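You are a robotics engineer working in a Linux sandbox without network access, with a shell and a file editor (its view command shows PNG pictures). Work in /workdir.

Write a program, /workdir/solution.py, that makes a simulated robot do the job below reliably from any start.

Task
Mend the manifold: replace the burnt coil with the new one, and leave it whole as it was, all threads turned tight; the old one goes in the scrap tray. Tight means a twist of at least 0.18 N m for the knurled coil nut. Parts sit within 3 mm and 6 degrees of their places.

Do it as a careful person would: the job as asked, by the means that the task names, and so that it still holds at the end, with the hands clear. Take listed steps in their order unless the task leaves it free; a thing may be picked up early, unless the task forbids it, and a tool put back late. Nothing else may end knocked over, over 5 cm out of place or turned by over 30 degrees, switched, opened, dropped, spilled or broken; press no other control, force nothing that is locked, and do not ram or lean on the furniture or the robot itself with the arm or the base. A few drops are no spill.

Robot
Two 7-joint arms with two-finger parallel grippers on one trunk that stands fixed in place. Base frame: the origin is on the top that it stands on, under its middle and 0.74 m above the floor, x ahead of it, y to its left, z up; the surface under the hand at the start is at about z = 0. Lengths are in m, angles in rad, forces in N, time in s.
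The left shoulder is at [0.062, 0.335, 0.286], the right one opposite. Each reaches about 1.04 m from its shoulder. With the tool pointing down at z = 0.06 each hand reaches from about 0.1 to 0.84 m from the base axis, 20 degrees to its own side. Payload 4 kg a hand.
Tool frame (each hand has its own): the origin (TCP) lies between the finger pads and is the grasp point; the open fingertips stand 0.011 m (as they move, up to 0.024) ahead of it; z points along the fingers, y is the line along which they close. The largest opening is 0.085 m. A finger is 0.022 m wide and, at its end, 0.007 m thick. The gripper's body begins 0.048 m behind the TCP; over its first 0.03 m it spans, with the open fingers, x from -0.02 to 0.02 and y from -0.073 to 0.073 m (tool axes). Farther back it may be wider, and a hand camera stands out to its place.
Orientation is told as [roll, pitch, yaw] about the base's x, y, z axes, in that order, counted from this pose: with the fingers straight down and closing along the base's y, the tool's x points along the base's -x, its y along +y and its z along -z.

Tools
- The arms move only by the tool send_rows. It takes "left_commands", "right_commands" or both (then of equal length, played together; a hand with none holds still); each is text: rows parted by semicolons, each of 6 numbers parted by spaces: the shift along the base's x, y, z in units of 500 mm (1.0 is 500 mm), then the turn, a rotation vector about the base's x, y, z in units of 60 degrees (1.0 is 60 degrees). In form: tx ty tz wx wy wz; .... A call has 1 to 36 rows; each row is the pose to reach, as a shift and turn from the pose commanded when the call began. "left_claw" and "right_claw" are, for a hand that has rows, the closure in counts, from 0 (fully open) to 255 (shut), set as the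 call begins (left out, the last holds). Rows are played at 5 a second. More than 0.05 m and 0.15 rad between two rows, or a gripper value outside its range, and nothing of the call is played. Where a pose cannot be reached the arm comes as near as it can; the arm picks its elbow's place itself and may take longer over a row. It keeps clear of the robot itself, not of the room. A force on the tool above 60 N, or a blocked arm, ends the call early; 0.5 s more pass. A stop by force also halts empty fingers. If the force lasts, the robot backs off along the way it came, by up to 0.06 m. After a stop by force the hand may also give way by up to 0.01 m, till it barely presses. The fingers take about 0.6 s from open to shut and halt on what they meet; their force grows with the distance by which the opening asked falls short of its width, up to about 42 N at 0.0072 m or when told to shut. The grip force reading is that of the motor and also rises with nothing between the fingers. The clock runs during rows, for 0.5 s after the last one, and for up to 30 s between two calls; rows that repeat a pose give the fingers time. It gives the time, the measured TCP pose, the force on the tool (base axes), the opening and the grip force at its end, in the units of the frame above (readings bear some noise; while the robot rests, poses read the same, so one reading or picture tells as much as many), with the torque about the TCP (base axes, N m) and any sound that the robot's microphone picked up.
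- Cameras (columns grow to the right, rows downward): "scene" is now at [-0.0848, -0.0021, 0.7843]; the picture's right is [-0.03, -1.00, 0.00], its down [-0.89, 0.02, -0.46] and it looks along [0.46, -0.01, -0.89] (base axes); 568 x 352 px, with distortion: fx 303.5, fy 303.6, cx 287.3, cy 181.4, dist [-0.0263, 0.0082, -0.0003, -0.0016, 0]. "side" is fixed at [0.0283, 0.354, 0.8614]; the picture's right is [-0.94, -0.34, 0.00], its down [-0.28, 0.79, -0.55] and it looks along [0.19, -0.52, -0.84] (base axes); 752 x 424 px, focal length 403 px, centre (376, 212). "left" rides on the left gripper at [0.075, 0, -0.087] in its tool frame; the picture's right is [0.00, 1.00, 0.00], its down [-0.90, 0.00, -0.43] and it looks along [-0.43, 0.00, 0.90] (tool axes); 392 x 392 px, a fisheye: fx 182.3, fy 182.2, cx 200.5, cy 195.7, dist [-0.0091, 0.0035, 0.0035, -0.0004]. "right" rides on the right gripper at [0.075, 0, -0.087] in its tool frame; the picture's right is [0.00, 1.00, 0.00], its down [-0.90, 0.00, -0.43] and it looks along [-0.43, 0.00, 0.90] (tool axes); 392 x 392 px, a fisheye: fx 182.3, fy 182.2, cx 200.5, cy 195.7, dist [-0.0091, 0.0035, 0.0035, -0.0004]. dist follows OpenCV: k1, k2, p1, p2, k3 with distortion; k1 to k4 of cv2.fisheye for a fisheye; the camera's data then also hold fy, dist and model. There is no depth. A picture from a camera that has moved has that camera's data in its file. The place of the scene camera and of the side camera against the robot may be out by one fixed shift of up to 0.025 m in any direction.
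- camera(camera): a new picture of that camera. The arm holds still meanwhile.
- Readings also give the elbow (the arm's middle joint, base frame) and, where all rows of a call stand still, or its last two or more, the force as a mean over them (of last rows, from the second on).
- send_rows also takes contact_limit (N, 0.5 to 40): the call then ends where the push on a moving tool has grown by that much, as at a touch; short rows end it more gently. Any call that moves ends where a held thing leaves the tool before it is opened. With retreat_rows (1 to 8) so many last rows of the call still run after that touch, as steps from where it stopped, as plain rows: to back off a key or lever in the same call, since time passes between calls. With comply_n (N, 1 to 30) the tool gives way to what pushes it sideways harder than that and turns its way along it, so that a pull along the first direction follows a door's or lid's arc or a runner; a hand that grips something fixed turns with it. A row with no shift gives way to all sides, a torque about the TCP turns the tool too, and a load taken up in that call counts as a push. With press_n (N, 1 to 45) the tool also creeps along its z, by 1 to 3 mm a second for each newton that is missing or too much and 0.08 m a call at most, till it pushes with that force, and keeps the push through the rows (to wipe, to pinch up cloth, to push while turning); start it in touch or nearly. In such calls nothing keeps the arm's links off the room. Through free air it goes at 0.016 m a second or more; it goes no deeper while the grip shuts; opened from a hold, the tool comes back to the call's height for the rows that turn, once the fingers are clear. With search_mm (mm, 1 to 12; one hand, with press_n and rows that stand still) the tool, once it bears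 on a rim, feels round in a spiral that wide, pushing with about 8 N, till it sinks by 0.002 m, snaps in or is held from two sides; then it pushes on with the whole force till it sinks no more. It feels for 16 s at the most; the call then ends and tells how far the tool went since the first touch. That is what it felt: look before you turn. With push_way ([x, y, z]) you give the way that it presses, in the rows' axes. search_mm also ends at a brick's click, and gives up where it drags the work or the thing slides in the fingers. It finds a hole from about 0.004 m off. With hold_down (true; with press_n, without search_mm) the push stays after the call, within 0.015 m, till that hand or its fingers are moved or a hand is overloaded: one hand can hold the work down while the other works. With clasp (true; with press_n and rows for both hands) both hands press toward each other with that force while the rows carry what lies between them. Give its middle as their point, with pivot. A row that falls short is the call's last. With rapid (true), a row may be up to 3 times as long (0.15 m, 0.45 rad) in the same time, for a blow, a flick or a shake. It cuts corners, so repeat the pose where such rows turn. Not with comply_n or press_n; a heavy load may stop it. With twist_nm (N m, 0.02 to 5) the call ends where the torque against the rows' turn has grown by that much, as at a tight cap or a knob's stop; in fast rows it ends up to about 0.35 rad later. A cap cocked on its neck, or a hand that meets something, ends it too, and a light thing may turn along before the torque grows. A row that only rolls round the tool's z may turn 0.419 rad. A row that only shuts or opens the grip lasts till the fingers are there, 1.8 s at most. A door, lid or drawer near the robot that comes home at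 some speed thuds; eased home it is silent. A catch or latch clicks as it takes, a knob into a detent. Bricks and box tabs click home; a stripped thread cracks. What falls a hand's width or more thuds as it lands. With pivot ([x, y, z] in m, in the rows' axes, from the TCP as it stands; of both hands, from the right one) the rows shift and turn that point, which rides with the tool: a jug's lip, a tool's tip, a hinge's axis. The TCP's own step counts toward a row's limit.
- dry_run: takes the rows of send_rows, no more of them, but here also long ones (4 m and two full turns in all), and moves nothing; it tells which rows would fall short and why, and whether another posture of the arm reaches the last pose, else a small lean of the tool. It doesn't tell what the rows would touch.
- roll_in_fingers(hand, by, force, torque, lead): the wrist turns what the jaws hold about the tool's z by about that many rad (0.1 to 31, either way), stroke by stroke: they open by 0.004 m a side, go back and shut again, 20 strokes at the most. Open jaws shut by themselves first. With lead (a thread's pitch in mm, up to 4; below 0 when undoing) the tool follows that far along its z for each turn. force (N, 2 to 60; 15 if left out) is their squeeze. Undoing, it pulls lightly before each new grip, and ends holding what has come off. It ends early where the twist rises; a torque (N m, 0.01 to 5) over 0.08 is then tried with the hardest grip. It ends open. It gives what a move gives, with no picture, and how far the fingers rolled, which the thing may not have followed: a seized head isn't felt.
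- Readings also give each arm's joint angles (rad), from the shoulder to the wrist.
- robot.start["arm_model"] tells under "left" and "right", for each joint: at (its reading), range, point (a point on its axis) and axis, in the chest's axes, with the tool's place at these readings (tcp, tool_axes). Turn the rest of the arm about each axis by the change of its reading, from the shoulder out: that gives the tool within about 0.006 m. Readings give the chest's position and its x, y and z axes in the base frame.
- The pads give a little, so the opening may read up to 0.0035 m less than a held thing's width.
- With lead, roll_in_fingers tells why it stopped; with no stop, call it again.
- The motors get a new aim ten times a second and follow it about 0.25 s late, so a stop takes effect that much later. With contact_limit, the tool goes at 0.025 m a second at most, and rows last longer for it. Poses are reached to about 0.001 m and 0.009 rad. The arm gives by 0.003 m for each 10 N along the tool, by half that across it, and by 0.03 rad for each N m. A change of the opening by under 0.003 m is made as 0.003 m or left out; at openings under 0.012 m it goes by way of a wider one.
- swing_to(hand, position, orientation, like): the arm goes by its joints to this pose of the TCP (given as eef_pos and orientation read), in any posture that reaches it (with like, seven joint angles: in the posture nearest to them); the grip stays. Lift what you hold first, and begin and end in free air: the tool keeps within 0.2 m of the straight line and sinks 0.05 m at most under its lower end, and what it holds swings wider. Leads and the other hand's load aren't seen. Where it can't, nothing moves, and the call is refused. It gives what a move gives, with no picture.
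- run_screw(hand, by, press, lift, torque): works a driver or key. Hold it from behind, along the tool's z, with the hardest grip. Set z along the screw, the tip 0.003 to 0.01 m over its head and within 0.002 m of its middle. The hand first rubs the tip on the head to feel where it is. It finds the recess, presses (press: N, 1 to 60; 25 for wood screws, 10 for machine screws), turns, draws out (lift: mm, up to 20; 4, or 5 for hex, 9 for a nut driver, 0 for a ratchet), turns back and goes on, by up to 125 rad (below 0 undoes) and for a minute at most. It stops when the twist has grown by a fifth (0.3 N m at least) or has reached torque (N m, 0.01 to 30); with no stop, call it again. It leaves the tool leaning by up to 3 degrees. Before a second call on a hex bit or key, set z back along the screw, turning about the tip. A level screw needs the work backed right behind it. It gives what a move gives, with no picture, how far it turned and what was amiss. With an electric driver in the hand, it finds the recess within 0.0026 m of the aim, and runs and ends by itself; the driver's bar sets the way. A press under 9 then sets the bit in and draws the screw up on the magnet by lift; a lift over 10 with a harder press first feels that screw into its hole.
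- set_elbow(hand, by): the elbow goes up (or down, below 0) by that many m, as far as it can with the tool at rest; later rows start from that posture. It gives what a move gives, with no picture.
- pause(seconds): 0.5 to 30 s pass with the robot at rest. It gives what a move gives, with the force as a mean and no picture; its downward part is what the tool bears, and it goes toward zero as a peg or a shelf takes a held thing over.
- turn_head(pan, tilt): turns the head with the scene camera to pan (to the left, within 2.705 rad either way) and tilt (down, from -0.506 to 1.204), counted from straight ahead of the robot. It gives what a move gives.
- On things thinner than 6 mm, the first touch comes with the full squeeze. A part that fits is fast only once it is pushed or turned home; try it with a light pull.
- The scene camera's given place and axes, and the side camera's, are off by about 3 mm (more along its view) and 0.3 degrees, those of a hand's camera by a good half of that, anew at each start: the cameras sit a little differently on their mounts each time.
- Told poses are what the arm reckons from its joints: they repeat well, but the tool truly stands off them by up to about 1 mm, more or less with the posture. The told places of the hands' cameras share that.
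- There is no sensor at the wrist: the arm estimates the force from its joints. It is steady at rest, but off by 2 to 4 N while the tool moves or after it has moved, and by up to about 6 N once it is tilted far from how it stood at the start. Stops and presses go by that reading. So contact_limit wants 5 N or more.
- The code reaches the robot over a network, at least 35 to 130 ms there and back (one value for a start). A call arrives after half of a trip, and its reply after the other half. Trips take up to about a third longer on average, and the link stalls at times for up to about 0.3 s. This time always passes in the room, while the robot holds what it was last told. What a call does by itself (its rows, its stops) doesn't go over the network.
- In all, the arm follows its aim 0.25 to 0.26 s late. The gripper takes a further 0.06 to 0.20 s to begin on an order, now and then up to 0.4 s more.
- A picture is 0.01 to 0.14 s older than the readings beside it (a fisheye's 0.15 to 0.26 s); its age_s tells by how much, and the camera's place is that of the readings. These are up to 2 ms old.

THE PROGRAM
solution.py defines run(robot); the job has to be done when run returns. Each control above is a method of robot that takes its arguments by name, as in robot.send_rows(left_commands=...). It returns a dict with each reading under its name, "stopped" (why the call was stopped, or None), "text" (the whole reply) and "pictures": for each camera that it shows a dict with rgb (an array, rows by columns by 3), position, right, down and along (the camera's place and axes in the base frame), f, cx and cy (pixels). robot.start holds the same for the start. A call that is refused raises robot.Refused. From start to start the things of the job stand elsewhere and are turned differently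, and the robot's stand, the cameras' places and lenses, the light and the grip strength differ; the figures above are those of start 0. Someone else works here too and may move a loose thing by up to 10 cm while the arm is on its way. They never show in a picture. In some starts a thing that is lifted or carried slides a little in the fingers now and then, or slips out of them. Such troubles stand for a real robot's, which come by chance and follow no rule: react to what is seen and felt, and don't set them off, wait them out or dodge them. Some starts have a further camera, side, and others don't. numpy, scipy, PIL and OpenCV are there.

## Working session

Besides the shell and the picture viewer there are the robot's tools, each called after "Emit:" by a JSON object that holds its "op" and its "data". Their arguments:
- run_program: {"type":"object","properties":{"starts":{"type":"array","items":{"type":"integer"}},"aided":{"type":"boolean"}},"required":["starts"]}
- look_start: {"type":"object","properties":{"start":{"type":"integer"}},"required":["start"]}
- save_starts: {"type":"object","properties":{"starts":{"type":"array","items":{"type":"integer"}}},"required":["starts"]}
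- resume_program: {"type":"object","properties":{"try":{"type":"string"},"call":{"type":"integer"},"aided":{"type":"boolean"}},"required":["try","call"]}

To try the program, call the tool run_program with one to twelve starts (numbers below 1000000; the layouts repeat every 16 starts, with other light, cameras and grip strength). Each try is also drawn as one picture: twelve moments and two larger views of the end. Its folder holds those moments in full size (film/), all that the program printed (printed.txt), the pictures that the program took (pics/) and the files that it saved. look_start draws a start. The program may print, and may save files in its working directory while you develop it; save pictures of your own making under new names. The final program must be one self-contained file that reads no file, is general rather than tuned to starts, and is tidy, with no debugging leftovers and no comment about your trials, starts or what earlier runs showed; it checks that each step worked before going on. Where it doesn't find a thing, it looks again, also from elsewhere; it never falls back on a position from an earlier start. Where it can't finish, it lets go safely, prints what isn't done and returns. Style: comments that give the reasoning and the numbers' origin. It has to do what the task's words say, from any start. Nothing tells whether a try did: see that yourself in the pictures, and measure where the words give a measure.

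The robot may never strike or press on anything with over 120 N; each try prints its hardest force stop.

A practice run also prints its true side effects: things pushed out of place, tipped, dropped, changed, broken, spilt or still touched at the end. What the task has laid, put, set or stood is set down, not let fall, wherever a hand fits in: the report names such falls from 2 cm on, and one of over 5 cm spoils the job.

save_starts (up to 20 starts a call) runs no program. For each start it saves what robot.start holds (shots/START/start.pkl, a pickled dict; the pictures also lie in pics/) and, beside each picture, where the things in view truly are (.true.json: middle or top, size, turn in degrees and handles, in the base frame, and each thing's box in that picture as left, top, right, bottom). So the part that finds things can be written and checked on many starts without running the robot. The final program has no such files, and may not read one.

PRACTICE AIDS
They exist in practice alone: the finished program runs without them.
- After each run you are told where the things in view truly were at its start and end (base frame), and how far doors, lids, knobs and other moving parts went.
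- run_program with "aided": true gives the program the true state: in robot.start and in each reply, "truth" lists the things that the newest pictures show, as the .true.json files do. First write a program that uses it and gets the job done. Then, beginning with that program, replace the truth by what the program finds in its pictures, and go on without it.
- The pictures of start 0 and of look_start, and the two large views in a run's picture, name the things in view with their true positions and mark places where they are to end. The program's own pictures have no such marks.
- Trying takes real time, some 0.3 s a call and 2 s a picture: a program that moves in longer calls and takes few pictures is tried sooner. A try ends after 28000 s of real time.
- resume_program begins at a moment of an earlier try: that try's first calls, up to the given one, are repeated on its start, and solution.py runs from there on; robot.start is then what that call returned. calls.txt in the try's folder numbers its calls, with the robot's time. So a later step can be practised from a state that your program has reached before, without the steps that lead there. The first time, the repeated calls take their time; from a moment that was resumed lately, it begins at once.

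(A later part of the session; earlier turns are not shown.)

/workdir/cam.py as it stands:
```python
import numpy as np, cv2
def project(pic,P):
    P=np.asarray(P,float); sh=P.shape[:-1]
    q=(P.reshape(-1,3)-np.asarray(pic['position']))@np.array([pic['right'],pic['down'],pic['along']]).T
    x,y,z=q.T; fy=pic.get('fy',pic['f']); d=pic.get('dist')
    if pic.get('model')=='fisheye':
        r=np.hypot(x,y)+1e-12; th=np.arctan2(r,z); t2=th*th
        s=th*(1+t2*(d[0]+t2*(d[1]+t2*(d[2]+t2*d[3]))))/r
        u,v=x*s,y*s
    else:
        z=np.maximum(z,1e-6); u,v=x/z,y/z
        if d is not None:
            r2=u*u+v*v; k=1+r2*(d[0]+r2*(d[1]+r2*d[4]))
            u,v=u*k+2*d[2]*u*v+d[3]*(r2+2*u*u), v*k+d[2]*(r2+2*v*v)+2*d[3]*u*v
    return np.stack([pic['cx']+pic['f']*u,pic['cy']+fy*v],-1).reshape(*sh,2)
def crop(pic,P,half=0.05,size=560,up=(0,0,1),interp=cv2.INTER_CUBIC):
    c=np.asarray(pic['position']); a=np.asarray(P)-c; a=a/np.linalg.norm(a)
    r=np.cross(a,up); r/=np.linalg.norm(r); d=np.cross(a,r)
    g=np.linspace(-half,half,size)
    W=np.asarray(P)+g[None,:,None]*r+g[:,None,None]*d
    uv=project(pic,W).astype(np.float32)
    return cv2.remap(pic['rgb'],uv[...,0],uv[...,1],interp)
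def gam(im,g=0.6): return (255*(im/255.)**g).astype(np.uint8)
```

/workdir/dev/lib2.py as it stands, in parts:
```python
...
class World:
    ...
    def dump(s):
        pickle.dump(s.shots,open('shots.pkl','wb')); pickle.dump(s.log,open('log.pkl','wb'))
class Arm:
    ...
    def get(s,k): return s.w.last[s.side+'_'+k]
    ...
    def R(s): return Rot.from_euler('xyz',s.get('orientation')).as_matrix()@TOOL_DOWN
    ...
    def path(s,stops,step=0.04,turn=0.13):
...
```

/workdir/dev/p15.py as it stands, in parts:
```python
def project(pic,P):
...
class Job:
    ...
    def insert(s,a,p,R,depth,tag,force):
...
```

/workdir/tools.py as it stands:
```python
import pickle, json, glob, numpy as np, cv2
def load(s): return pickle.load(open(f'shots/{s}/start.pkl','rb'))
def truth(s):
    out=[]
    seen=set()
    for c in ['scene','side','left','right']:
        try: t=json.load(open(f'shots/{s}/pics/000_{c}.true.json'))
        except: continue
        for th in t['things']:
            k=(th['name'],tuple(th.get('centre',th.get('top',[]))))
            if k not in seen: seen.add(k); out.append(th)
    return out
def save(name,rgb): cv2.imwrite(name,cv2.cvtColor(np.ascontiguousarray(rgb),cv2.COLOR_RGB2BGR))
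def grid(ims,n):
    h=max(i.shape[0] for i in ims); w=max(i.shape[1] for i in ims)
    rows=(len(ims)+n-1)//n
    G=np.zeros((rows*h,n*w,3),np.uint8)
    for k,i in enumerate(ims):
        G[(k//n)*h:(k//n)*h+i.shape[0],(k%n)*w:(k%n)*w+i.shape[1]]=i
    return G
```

```bash
cd /workdir; cat > dev/vis0.py <<'E'
import sys; sys.path.insert(0,'/workdir')
import numpy as np, cv2, pickle, glob
from scipy.spatial.transform import Rotation as Rot
from cam import project, crop, gam
from tools import save, grid
UP=np.array([0,0,1.]); TOOL_DOWN=np.diag([-1.,1.,-1.])
def rot(v): return Rot.from_rotvec(v).as_matrix()
def unit(a): return np.array([np.cos(a),np.sin(a),0.])
MM=1e-3
class Solid:
    """convex prism: polygon (ccw) in the plane of the two axes after `axis`, from lo to hi"""
    def __init__(s,poly,axis,lo,hi,paint,smooth=False,step=1.5,name=''):
        poly=np.array(poly,float); n=len(poly); s.paint=paint; s.name=name
        put=lambda uv,w: np.roll(np.column_stack([np.broadcast_to(w,len(uv)),uv]),axis,1)
        A,B=put(poly,lo)*MM,put(poly,hi)*MM; d=np.roll(poly,-1,0)-poly
        side=put(np.c_[d[:,1],-d[:,0]]/np.linalg.norm(d,axis=1)[:,None],0); cap=np.eye(3)[axis]
        s.normal=np.vstack([side,-cap,cap]); s.offset=np.r_[(side*A).sum(1),-lo*MM,hi*MM]
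        s.edges=[]
        for i in range(n):
            j=(i+1)%n
            s.edges+=[(A[i],A[j],side[i],-cap,0),(B[i],B[j],side[i],cap,0),(A[j],B[j],side[i],side[j],int(smooth))]
def box(x,y,z,paint,name=''): return Solid([(x[0],y[0]),(x[1],y[0]),(x[1],y[1]),(x[0],y[1])],2,*z,paint,name=name)
def rod(c,r,axis,span,paint,n=20,smooth=True,phase=0,name=''):
    a=np.arange(n)*2*np.pi/n+phase
    return Solid(np.array(c)+r*np.c_[np.cos(a),np.sin(a)],axis,*span,paint,smooth,name=name)
def edges(solids,counts=None,step=0.0015):
    E=[(k,)+e for k,s in enumerate(solids) for e in s.edges]
    if counts is None: counts=[max(1,int(np.linalg.norm(e[2]-e[1])/step)) for e in E]
    idx=np.repeat(np.arange(len(E)),counts); t=np.concatenate([(np.arange(n)+0.5)/n for n in counts])[:,None]
    a,b,n1,n2=(np.array([e[i] for e in E])[idx] for i in(1,2,3,4))
    d=(b-a)/np.linalg.norm(b-a,axis=1)[:,None]
    return dict(p=a+t*(b-a),t=d,n1=n1,n2=n2,smooth=np.array([e[5] for e in E])[idx]>0,own=np.array([e[0] for e in E])[idx],eid=idx),counts
def hidden(solids,P,eye,own=None,eps=2e-4):
    D=eye-P; D/=np.linalg.norm(D,axis=1)[:,None]; out=np.zeros(len(P),bool)
    for k,s in enumerate(solids):
        num=s.offset-1e-5-P@s.normal.T; den=D@s.normal.T
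        with np.errstate(divide='ignore',invalid='ignore'): t=num/den
        t0=np.where(den<0,t,0).max(1); t1=np.where(den>0,t,1).min(1)
        hit=t1>np.maximum(t0,0)+eps
        if own is not None: hit&=own!=k
        out|=hit
    return out
def visible(solids,E,eye):
    v=eye-E['p']; f1=(v*E['n1']).sum(1)>0; f2=(v*E['n2']).sum(1)>0
    ok=np.where(E['smooth'],f1!=f2,f1|f2); i=np.flatnonzero(ok)
    ok[i]=~hidden(solids,E['p'][i],eye,E['own'][i]); return ok,f1!=f2
D=dict(px=88,py=52,pz=4,bx=60,by=15,bz=38,wx=64,wy0=19,wy1=22,wz=52,sx=42,portz=22,portr=4,portx=80,fpr=3,fpy=36,
  cx=16.5,cy=12.5,ch=35,kx=15.5,ky=17,kz=1,qx=12,qy=21,qz0=5,qz1=30,hr=5.3,nr=13,nh=13,nhr=4,er=8,eh=20,sr=3.5,sz=14,sy=22,ez=93,cz=42,lx0=-80,lx1=-5,ly0=-48,ly1=-36)
def coil(D,o=(0,0,0)):
    x,y,z=o; h=D['ch']
    return [box((x-D['cx'],x+D['cx']),(-D['cy'],D['cy']),(z,z+h),'metal','band'),box((x-D['kx'],x+D['kx']),(-D['ky'],D['ky']),(z+D['kz'],z+h-D['kz']),'black','body'),
            box((x-D['qx'],x+D['qx']),(-D['qy'],-D['ky']),(z+D['qz0'],z+D['qz1']),'black','plug')]
def hole(c,r,z): return rod(c,r,2,(z-0.01,z+0.02),'hole',name='hole')
def nut(D,o=(0,0,0)): return [rod(o[:2],D['nr'],2,(o[2],o[2]+D['nh']),'white',12,name='nut')]
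def elbow(D,o=(0,0,0)): return [rod(o[:2],D['er'],2,(o[2],o[2]+D['eh']),'green',name='elbow'),rod((o[2]+D['sz'],o[0]),D['sr'],1,(0,D['sy']),'green',12,name='spout')]
def manifold(D,parts=('coil','nut','elbow')):
    S=[box((-D['px'],D['px']),(-D['py'],D['py']),(0,D['pz']),'grey','plate'),box((-D['bx'],D['bx']),(-D['by'],D['by']),(D['pz'],D['bz']),'brass','block'),
       box((-D['wx'],D['wx']),(D['wy0'],D['wy1']),(D['pz'],D['wz']),'grey','wall'),rod((0,D['portz']),D['portr'],0,(-D['portx'],D['portx']),'brass',12,name='port'),
       rod((D['portz'],0),D['fpr'],1,(-D['fpy'],0),'brass',12,name='fport'),box((D['lx0'],D['lx1']),(D['ly0'],D['ly1']),(D['pz'],D['pz']+0.05),'white','label')]
    for x,has in((D['sx'],('coil','nut','elbow')),(-D['sx'],parts)):
        if 'coil' in has: S+=coil(D,(x,0,D['cz']))
        if 'nut' in has: S+=nut(D,(x,0,D['cz']+D['ch']))
        if 'elbow' in has: S+=elbow(D,(x,0,D['ez']))
    return S
def crop_map(pic,P,half,size,up=(0,0,1)):
    c=np.asarray(pic['position']); a=np.asarray(P)-c; dist=np.linalg.norm(a); a=a/dist
    r=np.cross(a,up); r/=np.linalg.norm(r); d=np.cross(a,r)
    def f(W):
        q=W-c; s=dist/(q@a); return (np.c_[q@r*s,q@d*s]/half+1)/2*(size-1)
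    return f
def overlay(pic,solids,p,R,centre,half,size,col=(255,0,255),im=None,up=(0,0,1)):
    if im is None: im=gam(crop(pic,centre,half,size,up),0.75).copy()
    E,_=edges(solids,step=0.001); ok,_=visible(solids,E,(np.asarray(pic['position'])-p)@R)
    for u in crop_map(pic,centre,half,size,up)(E['p'][ok]@R.T+p): cv2.circle(im,(int(round(u[0])),int(round(u[1]))),1,col,-1)
    return im
def tpose(x,name):
    t=[t for t in x['truth'] if t['name']==name][0]; return np.array(t['centre']),np.radians(t['yaw'])
E
python3 - <<'E'
import sys; sys.path.insert(0,'dev')
from vis0 import *
S=pickle.load(open('runs/018_start1/shots.pkl','rb'))
ims=[]
for x in [x for x in S if x['tag']=='calib']:
    c,y=tpose(x,'manifold base'); p=c*[1,1,0]
    ims.append(overlay(x['pic'],manifold(D),p,rot(UP*y),c,0.1,900))
save('v/a.png',grid(ims[1:],2))
E
```

```text
(no output)
```

View /workdir/v/a.png

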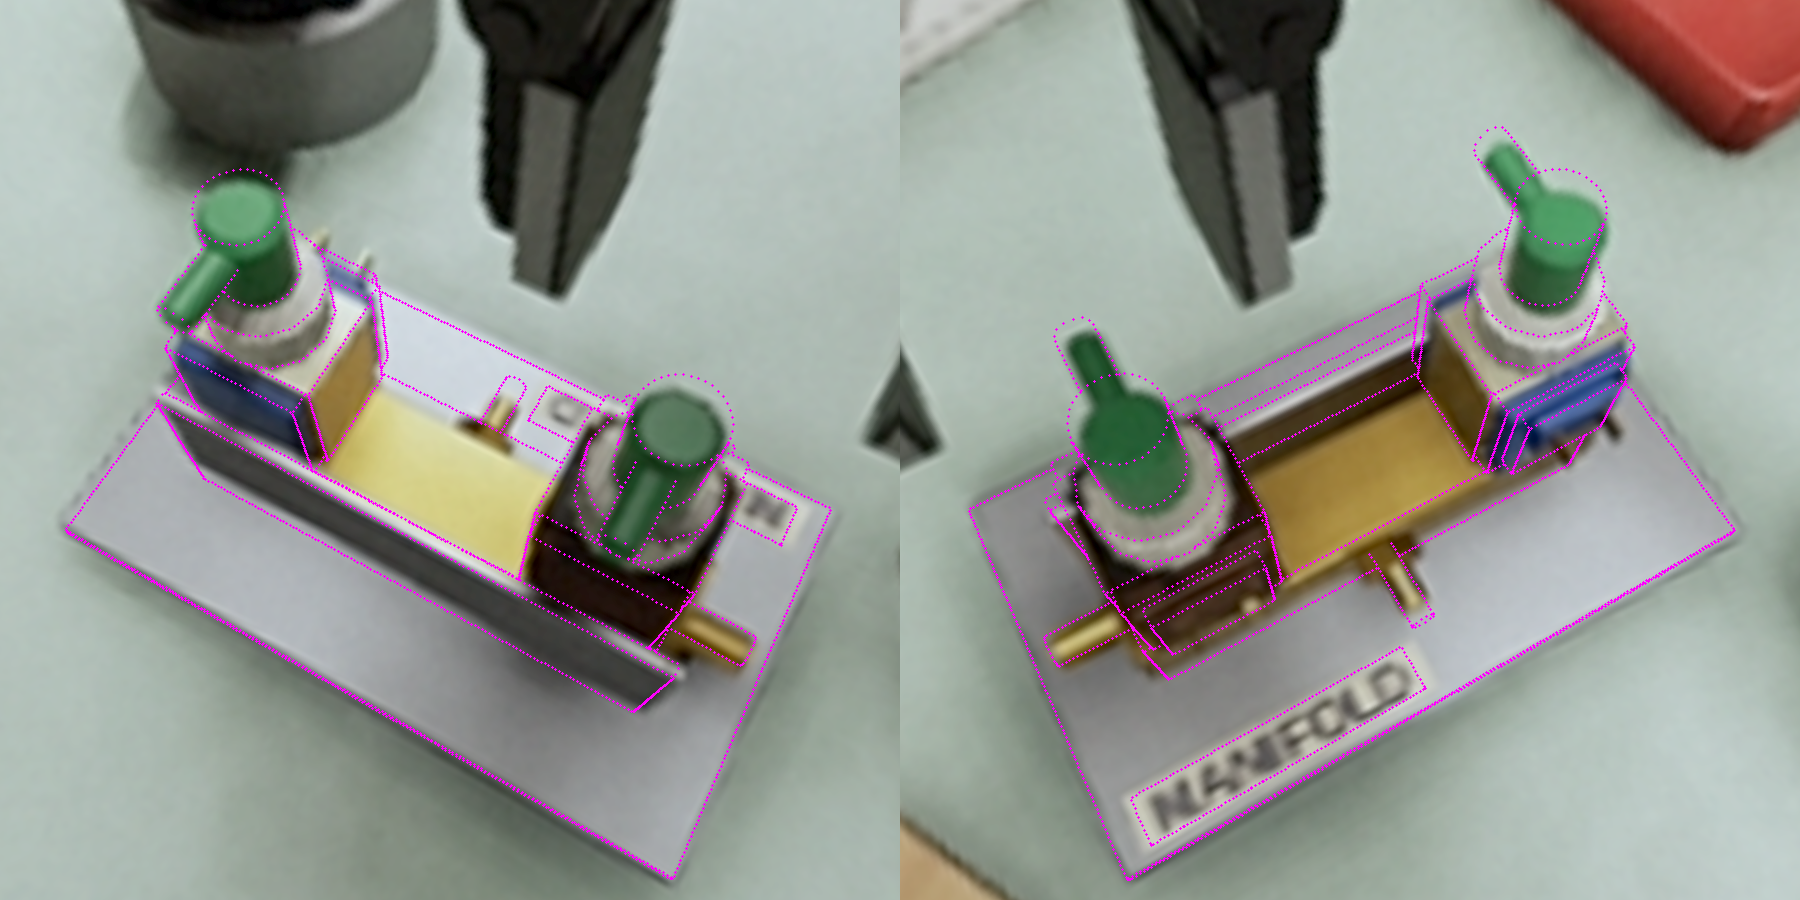

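```bash
cd /workdir; cat >> dev/vis0.py <<'E'
def tip(w): return 0.011+np.sqrt(0.0571**2-(0.0376-(0.085-w)/2)**2)-0.043
def fingers(w,m=1.0):
    h,t=w*500,tip(w)*1000; S=[]
    for s in(-1,1):
        S+=[box((-11-m,11+m),sorted((s*(h-m),s*(h+8+m))),(t-40,t+m),'hand'),box((-12,12),sorted((s*(h+4),s*(h+18))),(t-45,t-4),'hand'),box((-22,22),sorted((s*(h+2),s*(h+45))),(-90,t-34),'hand')]
    return S+[box((-42,42),(-45,45),(-150,-46),'hand')]
def toolpose(x):
    h=x['cam']; r=x['read']; return np.array(r[h+'_eef_pos']),Rot.from_euler('xyz',r[h+'_orientation']).as_matrix()@TOOL_DOWN
def corrected(pic,c):
    A=np.array([pic['right'],pic['down'],pic['along']]).T; B=A@rot(c[3:])
    return {**pic,'position':np.asarray(pic['position'])+A@c[:3],'right':B[:,0],'down':B[:,1],'along':B[:,2]}
def grads(pic):
    im=cv2.GaussianBlur(pic['rgb'].astype(np.float32),(0,0),0.6)
    return np.dstack([cv2.Sobel(im,-1,1,0,ksize=1)/2,cv2.Sobel(im,-1,0,1,ksize=1)/2])
def samp(im,uv):
    uv=uv.astype(np.float32); sh=uv.shape[:-1]; u=uv.reshape(len(uv),-1,2)
    return np.dstack([cv2.remap(im[...,k:k+3],u[...,0],u[...,1],cv2.INTER_CUBIC) for k in range(0,im.shape[2],3)]).reshape(*sh,-1)
def measure(G,uv,n,sig):
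    s=np.linspace(-2.5,2.5,21)*max(sig,0.8)
    g=samp(G,uv[:,None]+s[None,:,None]*n[:,None])
    m=np.linalg.norm(g[...,:3]*n[:,None,None,0]+g[...,3:]*n[:,None,None,1],axis=-1)
    sc=m*np.exp(-s**2/(2*(1.5*sig)**2)); 
    pk=np.zeros_like(m,bool); pk[:,1:-1]=(m[:,1:-1]>=m[:,:-2])&(m[:,1:-1]>m[:,2:])
    k=np.clip(np.argmax(sc*pk,1),1,19); i=np.arange(len(m)); a,b,c=m[i,k-1],m[i,k],m[i,k+1]
    off=s[k]+(s[1]-s[0])*np.clip(0.5*(a-c)/np.minimum(a-2*b+c,-1e-6),-1,1)
    return off,np.where(pk.any(1),b,0)
def active(x,pic,solids,E,p,R):
    eye=np.asarray(pic['position']); ok,sil=visible(solids,E,(eye-p)@R)
    W=E['p']@R.T+p; uv=project(pic,W); ok&=np.linalg.norm(uv-[pic['cx'],pic['cy']],axis=1)<185
    tp,tR=toolpose(x); i=np.flatnonzero(ok)
    ok[i]=~hidden(fingers(x['read'][x['cam']+'_grip_width']),(W[i]-tp)@tR,(eye-tp)@tR)
    i=np.flatnonzero(ok); t=project(pic,W[i]+1e-4*E['t'][i]@R.T)-uv[i]; L=np.linalg.norm(t,axis=1)
    return i,uv[i],np.c_[-t[:,1],t[:,0]]/L[:,None],L*15
E
cat > dev/fitman.py <<'E'
from vis0 import *
import json
D.update(lx0=-83,lx1=-2,ly0=-50,ly1=-35)
keys=[k for k in D if k not in('hr','nhr','sx','cz','ez','px','py')]
runs=sorted(glob.glob('runs/018_*'))+sorted(glob.glob('runs/019_*'))[2:]
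data=[]
for r in runs:
    S=[x for x in pickle.load(open(r+'/shots.pkl','rb')) if x['tag'] in('calib','elbow before')]
    c,y=tpose(S[0],'manifold base')
    data.append(dict(run=r,S=S,G=[grads(x['pic']) for x in S],q=np.r_[c[0],c[1],0,y,np.zeros(6)],q0=np.r_[c[0],c[1],0,y]))
for it,sig in enumerate([3,3,2,2,1.5,1.5,1,1,1,.8,.8,.8,.8,.8]):
    solids=manifold(D); E,counts=edges(solids); free=it>=3
    dE=[(edges(manifold({**D,k:D[k]+0.01}),counts)[0]['p']-E['p'])/0.01 for k in keys] if free else []
    nk=len(dE); N=nk+10*len(data); H=np.zeros((N,N)); g=np.zeros(N); res=[]
    for j,d in enumerate(data):
        q=d['q']; idx=np.r_[np.arange(nk),nk+10*j+np.arange(10)]
        for x,G in zip(d['S'],d['G']):
            pic=corrected(x['pic'],q[4:]); R=rot(UP*q[3])
            i,uv,n,dens=active(x,pic,solids,E,q[:3],R); off,st=measure(G,uv,n,sig)
            f=lambda q,P:(project(corrected(x['pic'],q[4:]),P@rot(UP*q[3]).T+q[:3])*n).sum(1)
            P=E['p'][i]; f0=f(q,P)
            J=np.array([(f(q,P+0.01*e[i])-f0)/0.01 for e in dE]+[(f(q+1e-6*e,P)-f0)/1e-6 for e in np.eye(10)]).T
            w=np.minimum(dens,2)*st**2/(st**2+15**2)/(1+(off/(0.5*sig))**2)**2/4
            H[np.ix_(idx,idx)]+=J.T@(w[:,None]*J); g[idx]+=J.T@(w*off); res.append(off[st>15])
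        pr=1/np.array([1e-3,1e-3,0.7e-3,0.01,1.5e-3,1.5e-3,1.5e-3,0.003,0.003,0.003])**2
        k=nk+10*j+np.arange(10); H[k,k]+=pr; g[k]+=pr*(np.r_[d['q0'],np.zeros(6)]-q)
    H[np.arange(nk),np.arange(nk)]+=2
    s=np.linalg.solve(H,g)
    for k,v in zip(keys[:nk],s): D[k]+=v
    for j,d in enumerate(data): d['q']=d['q']+s[nk+10*j:nk+10*j+10]
    print(it,sig,'median |r| %.3f'%np.median(np.abs(np.concatenate(res))))
print({k:round(float(v),2) for k,v in D.items()})
for d in data: print(d['run'][5:],((d['q'][:3]-d['q0'][:3])*1e3).round(1),round(np.degrees(d['q'][3]-d['q0'][3]),2),(d['q'][4:7]*1e3).round(1),np.degrees(d['q'][7:]).round(2))
pickle.dump((D,{d['run']:d['q'] for d in data}),open('dev/man.pkl','wb'))
d=data[1]; q=d['q']
save('v/a.png',grid([overlay(corrected(x['pic'],q[4:]),manifold(D),q[:3],rot(UP*q[3]),q[:3]+UP*0.052,0.1,900) for x in d['S'][1:3]],2))
E
time PYTHONPATH=dev python3 dev/fitman.py
```

```text
Traceback (most recent call last):
  File "/workdir/dev/fitman.py", line 1, in <module>
    from vis0 import *
  File "/workdir/dev/vis0.py", line 2, in <module>
    import numpy as np, cv2, pickle, glob
ModuleNotFoundError: No module named 'cv2'

real	0m0.080s
user	0m0.126s
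sys	0m0.000s
```

View /workdir/v/a.png

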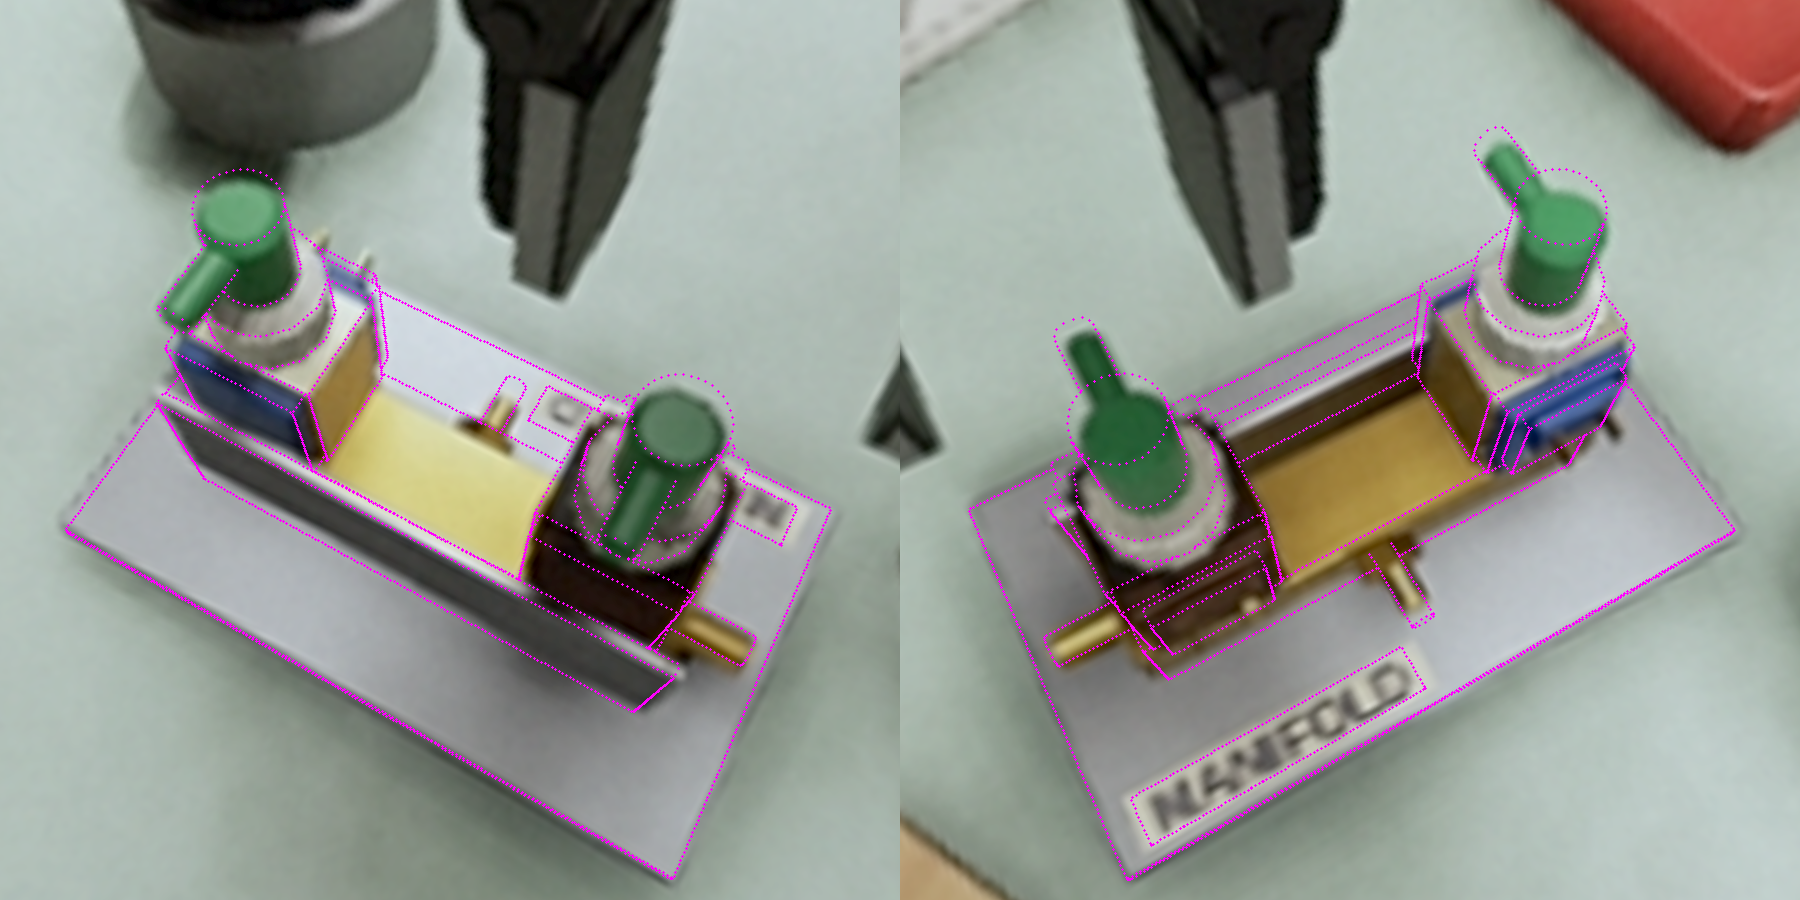

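```bash
cd /workdir; time python3 dev/fitman.py
```

```text
0 3 median |r| 1.448
1 3 median |r| 1.311
2 2 median |r| 1.004
3 2 median |r| 0.970
4 1.5 median |r| 0.707
5 1.5 median |r| 0.629
6 1 median |r| 0.510
7 1 median |r| 0.493
8 1 median |r| 0.478
9 0.8 median |r| 0.440
10 0.8 median |r| 0.435
11 0.8 median |r| 0.428
12 0.8 median |r| 0.422
13 0.8 median |r| 0.417
{'px': 88.0, 'py': 52.0, 'pz': 6.5, 'bx': 59.0, 'by': 13.86, 'bz': 30.39, 'wx': 66.41, 'wy0': 17.8, 'wy1': 21.06, 'wz': 49.51, 'sx': 42.0, 'portz': 23.38, 'portr': 4.12, 'portx': 80.46, 'fpr': 4.14, 'fpy': 33.31, 'cx': 16.49, 'cy': 12.47, 'ch': 32.64, 'kx': 15.1, 'ky': 16.89, 'kz': 2.09, 'qx': 11.73, 'qy': 21.16, 'qz0': 3.03, 'qz1': 26.7, 'hr': 5.3, 'nr': 13.26, 'nh': 12.49, 'nhr': 4.0, 'er': 7.94, 'eh': 16.46, 'sr': 3.43, 'sz': 13.28, 'sy': 21.85, 'ez': 93.0, 'cz': 42.0, 'lx0': -82.3, 'lx1': -2.27, 'ly0': -51.86, 'ly1': -35.72}
018_start0 [-0.6  0.4 -0.3] -0.57 [ 0.6  0.7 -1.4] [ 0.2   0.03 -0.06]
018_start1 [-0.4 -0.  -0.3] -0.54 [ 0.1  1.1 -1. ] [ 0.15  0.05 -0.04]
018_start10 [-0.2 -0.5  0.3] -0.07 [-0.1 -0.4  1.4] [0.16 0.1  0.04]
018_start11 [-0.9 -0.8 -0.5] -0.29 [-0.1  0.4 -2.3] [ 0.19  0.01 -0.03]
018_start2 [ 1.3 -1.   0.1] 0.05 [1.5 0.9 0.9] [0.08 0.1  0.05]
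018_start3 [ 0.3 -0.   0.4] -0.14 [-0.6 -1.   1.4] [0.22 0.06 0.03]
018_start4 [ 0.1 -0.1  0.2] -0.22 [0.8 2.  2. ] [ 0.03  0.07 -0.  ]
018_start5 [-1.  -0.8 -0.2] 0.04 [ 0.5 -0.1 -1.1] [0.16 0.08 0.02]
018_start6 [-0.6 -1.5 -0.1] -0.03 [ 1.2 -0.4 -0.5] [0.13 0.11 0.01]
018_start7 [-1.2 -0.2 -0.1] 0.6 [ 0.1 -0.2 -0.5] [ 0.16 -0.07 -0.  ]
018_start8 [-0.2  0.   0.3] -0.13 [ 1.5 -1.1  0.8] [0.15 0.12 0.01]
018_start9 [ 0.5 -0.6 -0. ] 0.07 [ 1.3 -0.9 -0.5] [0.07 0.05 0.01]
019_start28 [ 0.2 -0.1 -0. ] -0.01 [ 0.4 -0.4 -0.3] [0.07 0.06 0.02]
019_start29 [-0.2 -0.2  0.3] -0.67 [-0.5  0.4  1.7] [ 0.18  0.12 -0.  ]
019_start30 [-0.1  0.6  0. ] -0.48 [0.9 0.4 0.4] [ 0.15  0.11 -0.02]
019_start31 [0.1 0.6 0. ] -0.2 [0.5 0.1 0.1] [ 0.15  0.06 -0.01]
019_start33 [ 0.2 -0.2 -0.3] -0.49 [ 0.4 -0.5 -1.7] [ 0.24  0.11 -0.  ]
019_start39 [ 0.5 -0.  -0.2] 0.37 [ 1.6 -0.6 -1.3] [0.18 0.1  0.07]
real	0m18.382s
user	0m32.458s
sys	0m0.536s
```

```bash
cd /workdir; cat > dev/v1.py <<'E'
from vis0 import *
D,Q=pickle.load(open('dev/man.pkl','rb'))
r=sys.argv[1]; q=Q[r]; S=pickle.load(open(r+'/shots.pkl','rb')); R=rot(UP*q[3])
ims=[]
for x in [x for x in S if x['tag']=='calib'][:3]:
    pic=corrected(x['pic'],q[4:]); c=q[:3]+R@np.array([0.04,0,0.07])
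    ims.append(gam(crop(pic,c,0.05,640),0.75))
for x in [x for x in S if x['tag']=='calib'][:3]:
    pic=corrected(x['pic'],q[4:]); c=q[:3]+R@np.array([0.04,0,0.07])
    ims.append(overlay(pic,manifold(D),q[:3],R,c,0.05,640))
save('v/a.png',grid(ims,3))
E
python3 dev/v1.py runs/018_start1
```

```text
(no output)
```

View /workdir/v/a.png

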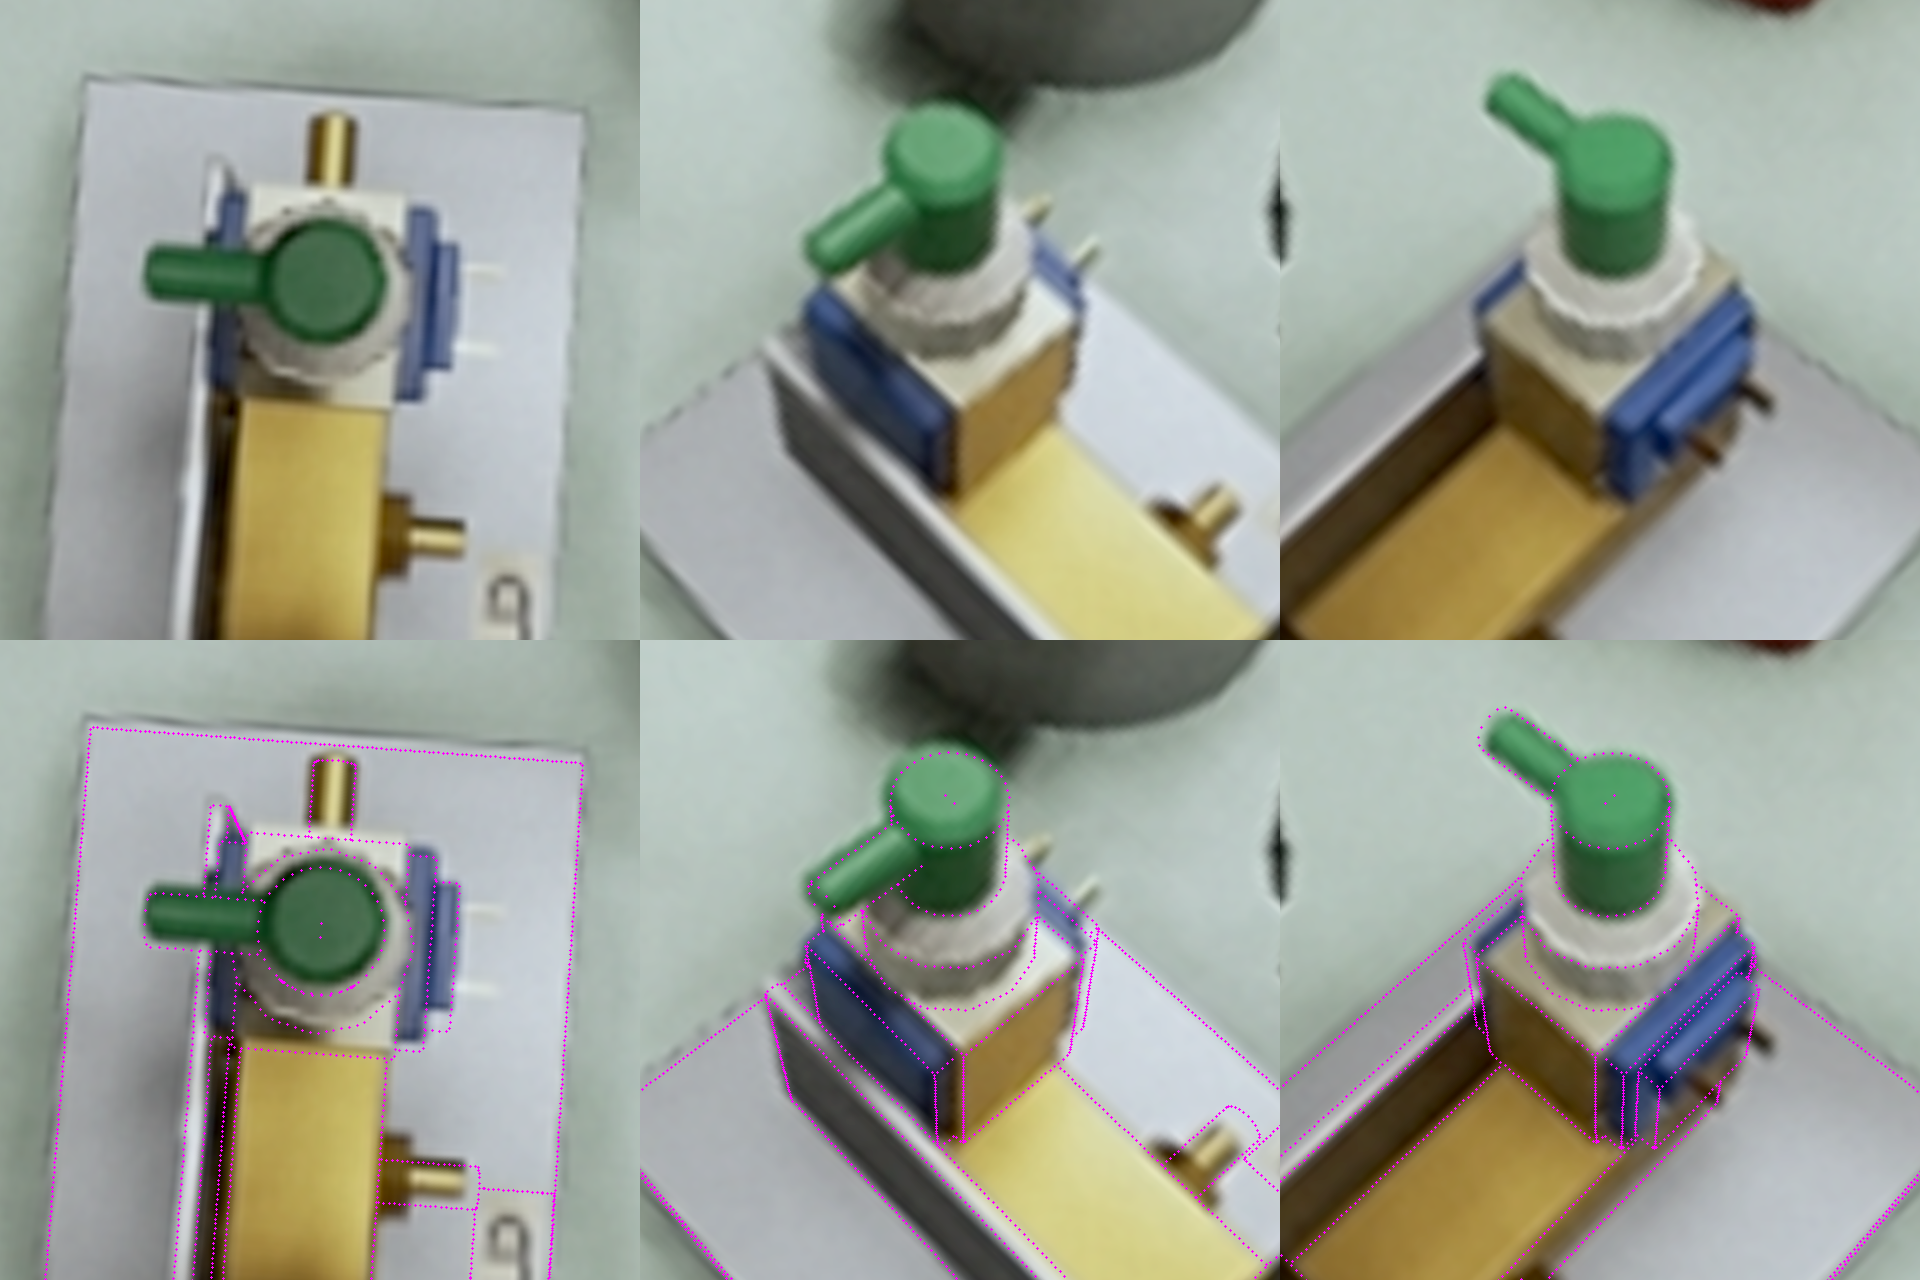

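```bash
cd /workdir; cat > dev/fitman2.py <<'E'
from vis0 import *
D.update(lx0=-83,lx1=-2,ly0=-50,ly1=-35,pz=6,bx=59,by=14,bz=32,wx=66,wy0=18,wy1=21,wz=50,portz=22,fpy=33)
keys=[k for k in D if k not in('hr','nhr','sx','cz','ez','ch')]
runs=sorted(glob.glob('runs/018_*'))[:10]
data=[]
for r in runs:
    S=pickle.load(open(r+'/shots.pkl','rb'))
    c,y=tpose(S[3],'manifold base')
    for x in S:
        if x['tag'] in('calib','elbow before','elbow open','elbow gripped'): data.append(dict(run=r,x=x,G=grads(x['pic']),p=c*[1,1,0],R=rot(UP*y),q=np.zeros(6)))
for it,sig in enumerate([3,3,2,2,1.5,1.5,1,1,1,.8,.8,.8,.8,.8,.8,.8]):
    solids=manifold(D); E,counts=edges(solids); free=it>=3
    dE=[(edges(manifold({**D,k:D[k]+0.01}),counts)[0]['p']-E['p'])/0.01 for k in keys] if free else []
    nk=len(dE); N=nk+6*len(data); H=np.zeros((N,N)); g=np.zeros(N); res=[]
    for j,d in enumerate(data):
        q=d['q']; idx=np.r_[np.arange(nk),nk+6*j+np.arange(6)]; x=d['x']
        pic=corrected(x['pic'],q)
        i,uv,n,dens=active(x,pic,solids,E,d['p'],d['R']); off,st=measure(d['G'],uv,n,sig)
        f=lambda q,P:(project(corrected(x['pic'],q),P@d['R'].T+d['p'])*n).sum(1)
        P=E['p'][i]; f0=f(q,P)
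        J=np.array([(f(q,P+0.01*e[i])-f0)/0.01 for e in dE]+[(f(q+1e-6*e,P)-f0)/1e-6 for e in np.eye(6)]).T
        w=np.minimum(dens,2)*st**2/(st**2+15**2)/(1+(off/(0.7*sig))**2)**2/4
        H[np.ix_(idx,idx)]+=J.T@(w[:,None]*J); g[idx]+=J.T@(w*off); res.append(off[st>15])
        pr=1/np.array([3e-3,3e-3,3e-3,0.01,0.01,0.01])**2
        k=nk+6*j+np.arange(6); H[k,k]+=pr; g[k]-=pr*q
    H[np.arange(nk),np.arange(nk)]+=2
    s=np.linalg.solve(H,g)
    for k,v in zip(keys[:nk],s): D[k]+=v
    for j,d in enumerate(data): d['q']=d['q']+s[nk+6*j:nk+6*j+6]
print(it,sig,'median |r| %.3f'%np.median(np.abs(np.concatenate(res))))
print({k:round(float(v),2) for k,v in D.items()})
for d in data[:24]: print(d['run'][5:],d['x']['tag'],d['x']['pic'].get('age_s'),(d['q'][:3]*1e3).round(1),np.degrees(d['q'][3:]).round(2))
print(np.mean([d['q'] for d in data],0)*1e3)
E
time python3 dev/fitman2.py
```

```text
15 0.8 median |r| 0.275
{'px': 87.37, 'py': 51.13, 'pz': 8.43, 'bx': 57.45, 'by': 13.58, 'bz': 32.87, 'wx': 65.8, 'wy0': 17.56, 'wy1': 20.85, 'wz': 51.79, 'sx': 42.0, 'portz': 23.74, 'portr': 1.65, 'portx': 79.8, 'fpr': 1.43, 'fpy': 32.22, 'cx': 16.37, 'cy': 12.53, 'ch': 35.0, 'kx': 14.79, 'ky': 16.77, 'kz': 3.07, 'qx': 13.86, 'qy': 20.79, 'qz0': 12.77, 'qz1': 27.83, 'hr': 5.3, 'nr': 13.17, 'nh': 11.53, 'nhr': 4.0, 'er': 7.86, 'eh': 17.64, 'sr': 3.43, 'sz': 14.5, 'sy': 21.08, 'ez': 93.0, 'cz': 42.0, 'lx0': -82.07, 'lx1': -2.27, 'ly0': -51.39, 'ly1': -35.17}
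018_start0 calib 0.23 [ 0.2 -0.3 -1.1] [-0.37  0.18 -0.54]
018_start0 calib 0.215 [ 0.8  1.6 -2. ] [ 0.18  0.26 -0.58]
018_start0 calib 0.225 [-0.5  2.3 -1.6] [ 0.37  0.16 -0.38]
018_start0 elbow before 0.216 [-1.6  2.3 -1.8] [ 0.32  0.26 -0.52]
018_start0 elbow open 0.228 [-0.5  1.7 -1.9] [ 0.4   0.22 -0.34]
018_start0 elbow gripped 0.215 [-0.4  1.4 -1.8] [ 0.33  0.06 -0.39]
018_start1 calib 0.224 [-1.1  0.9  0.2] [-0.14  0.41 -0.42]
018_start1 calib 0.244 [-0.3  2.4  0.2] [ 0.35  0.18 -0.46]
018_start1 calib 0.247 [-0.8  3.1 -2. ] [ 0.37  0.42 -0.33]
018_start1 elbow before 0.222 [-1.4  3.  -1.7] [ 0.29  0.37 -0.45]
018_start1 elbow open 0.242 [-1.2  2.6 -0.2] [ 0.35  0.31 -0.39]
018_start1 elbow gripped 0.235 [-0.8  2.3 -0.3] [ 0.35  0.21 -0.36]
018_start10 calib 0.163 [-0.5 -0.3  1.8] [-0.06  0.16 -0.02]
018_start10 calib 0.182 [0.5 0.9 1.7] [ 0.29  0.01 -0.09]
018_start10 calib 0.165 [-0.7  0.8  2.3] [0.35 0.3  0.1 ]
018_start10 elbow before 0.159 [-0.5  0.7  2. ] [0.32 0.41 0.03]
018_start10 elbow open 0.185 [-0.5  1.1  2. ] [0.44 0.25 0.22]
018_start10 elbow gripped 0.173 [-0.2  1.   1.8] [0.43 0.19 0.21]
018_start11 calib 0.175 [-0.7  1.8 -2.5] [-0.05  0.19 -0.29]
018_start11 calib 0.168 [-0.9  0.8 -2.5] [ 0.28 -0.03 -0.03]
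018_start11 calib 0.193 [-0.1  2.4 -3.3] [ 0.28  0.22 -0.2 ]
018_start11 elbow before 0.172 [-0.1  2.3 -3.3] [ 0.34  0.3  -0.14]
018_start11 elbow open 0.188 [ 0.6  1.7 -2.5] [ 0.44  0.18 -0.02]
018_start11 elbow gripped 0.181 [ 0.5  1.1 -2.7] [ 0.29  0.27 -0.01]
[0.15487503 1.33969297 0.20250601 4.24069218 2.9386866  0.07985969]
real	0m18.634s
user	0m33.829s
sys	0m0.180s
```

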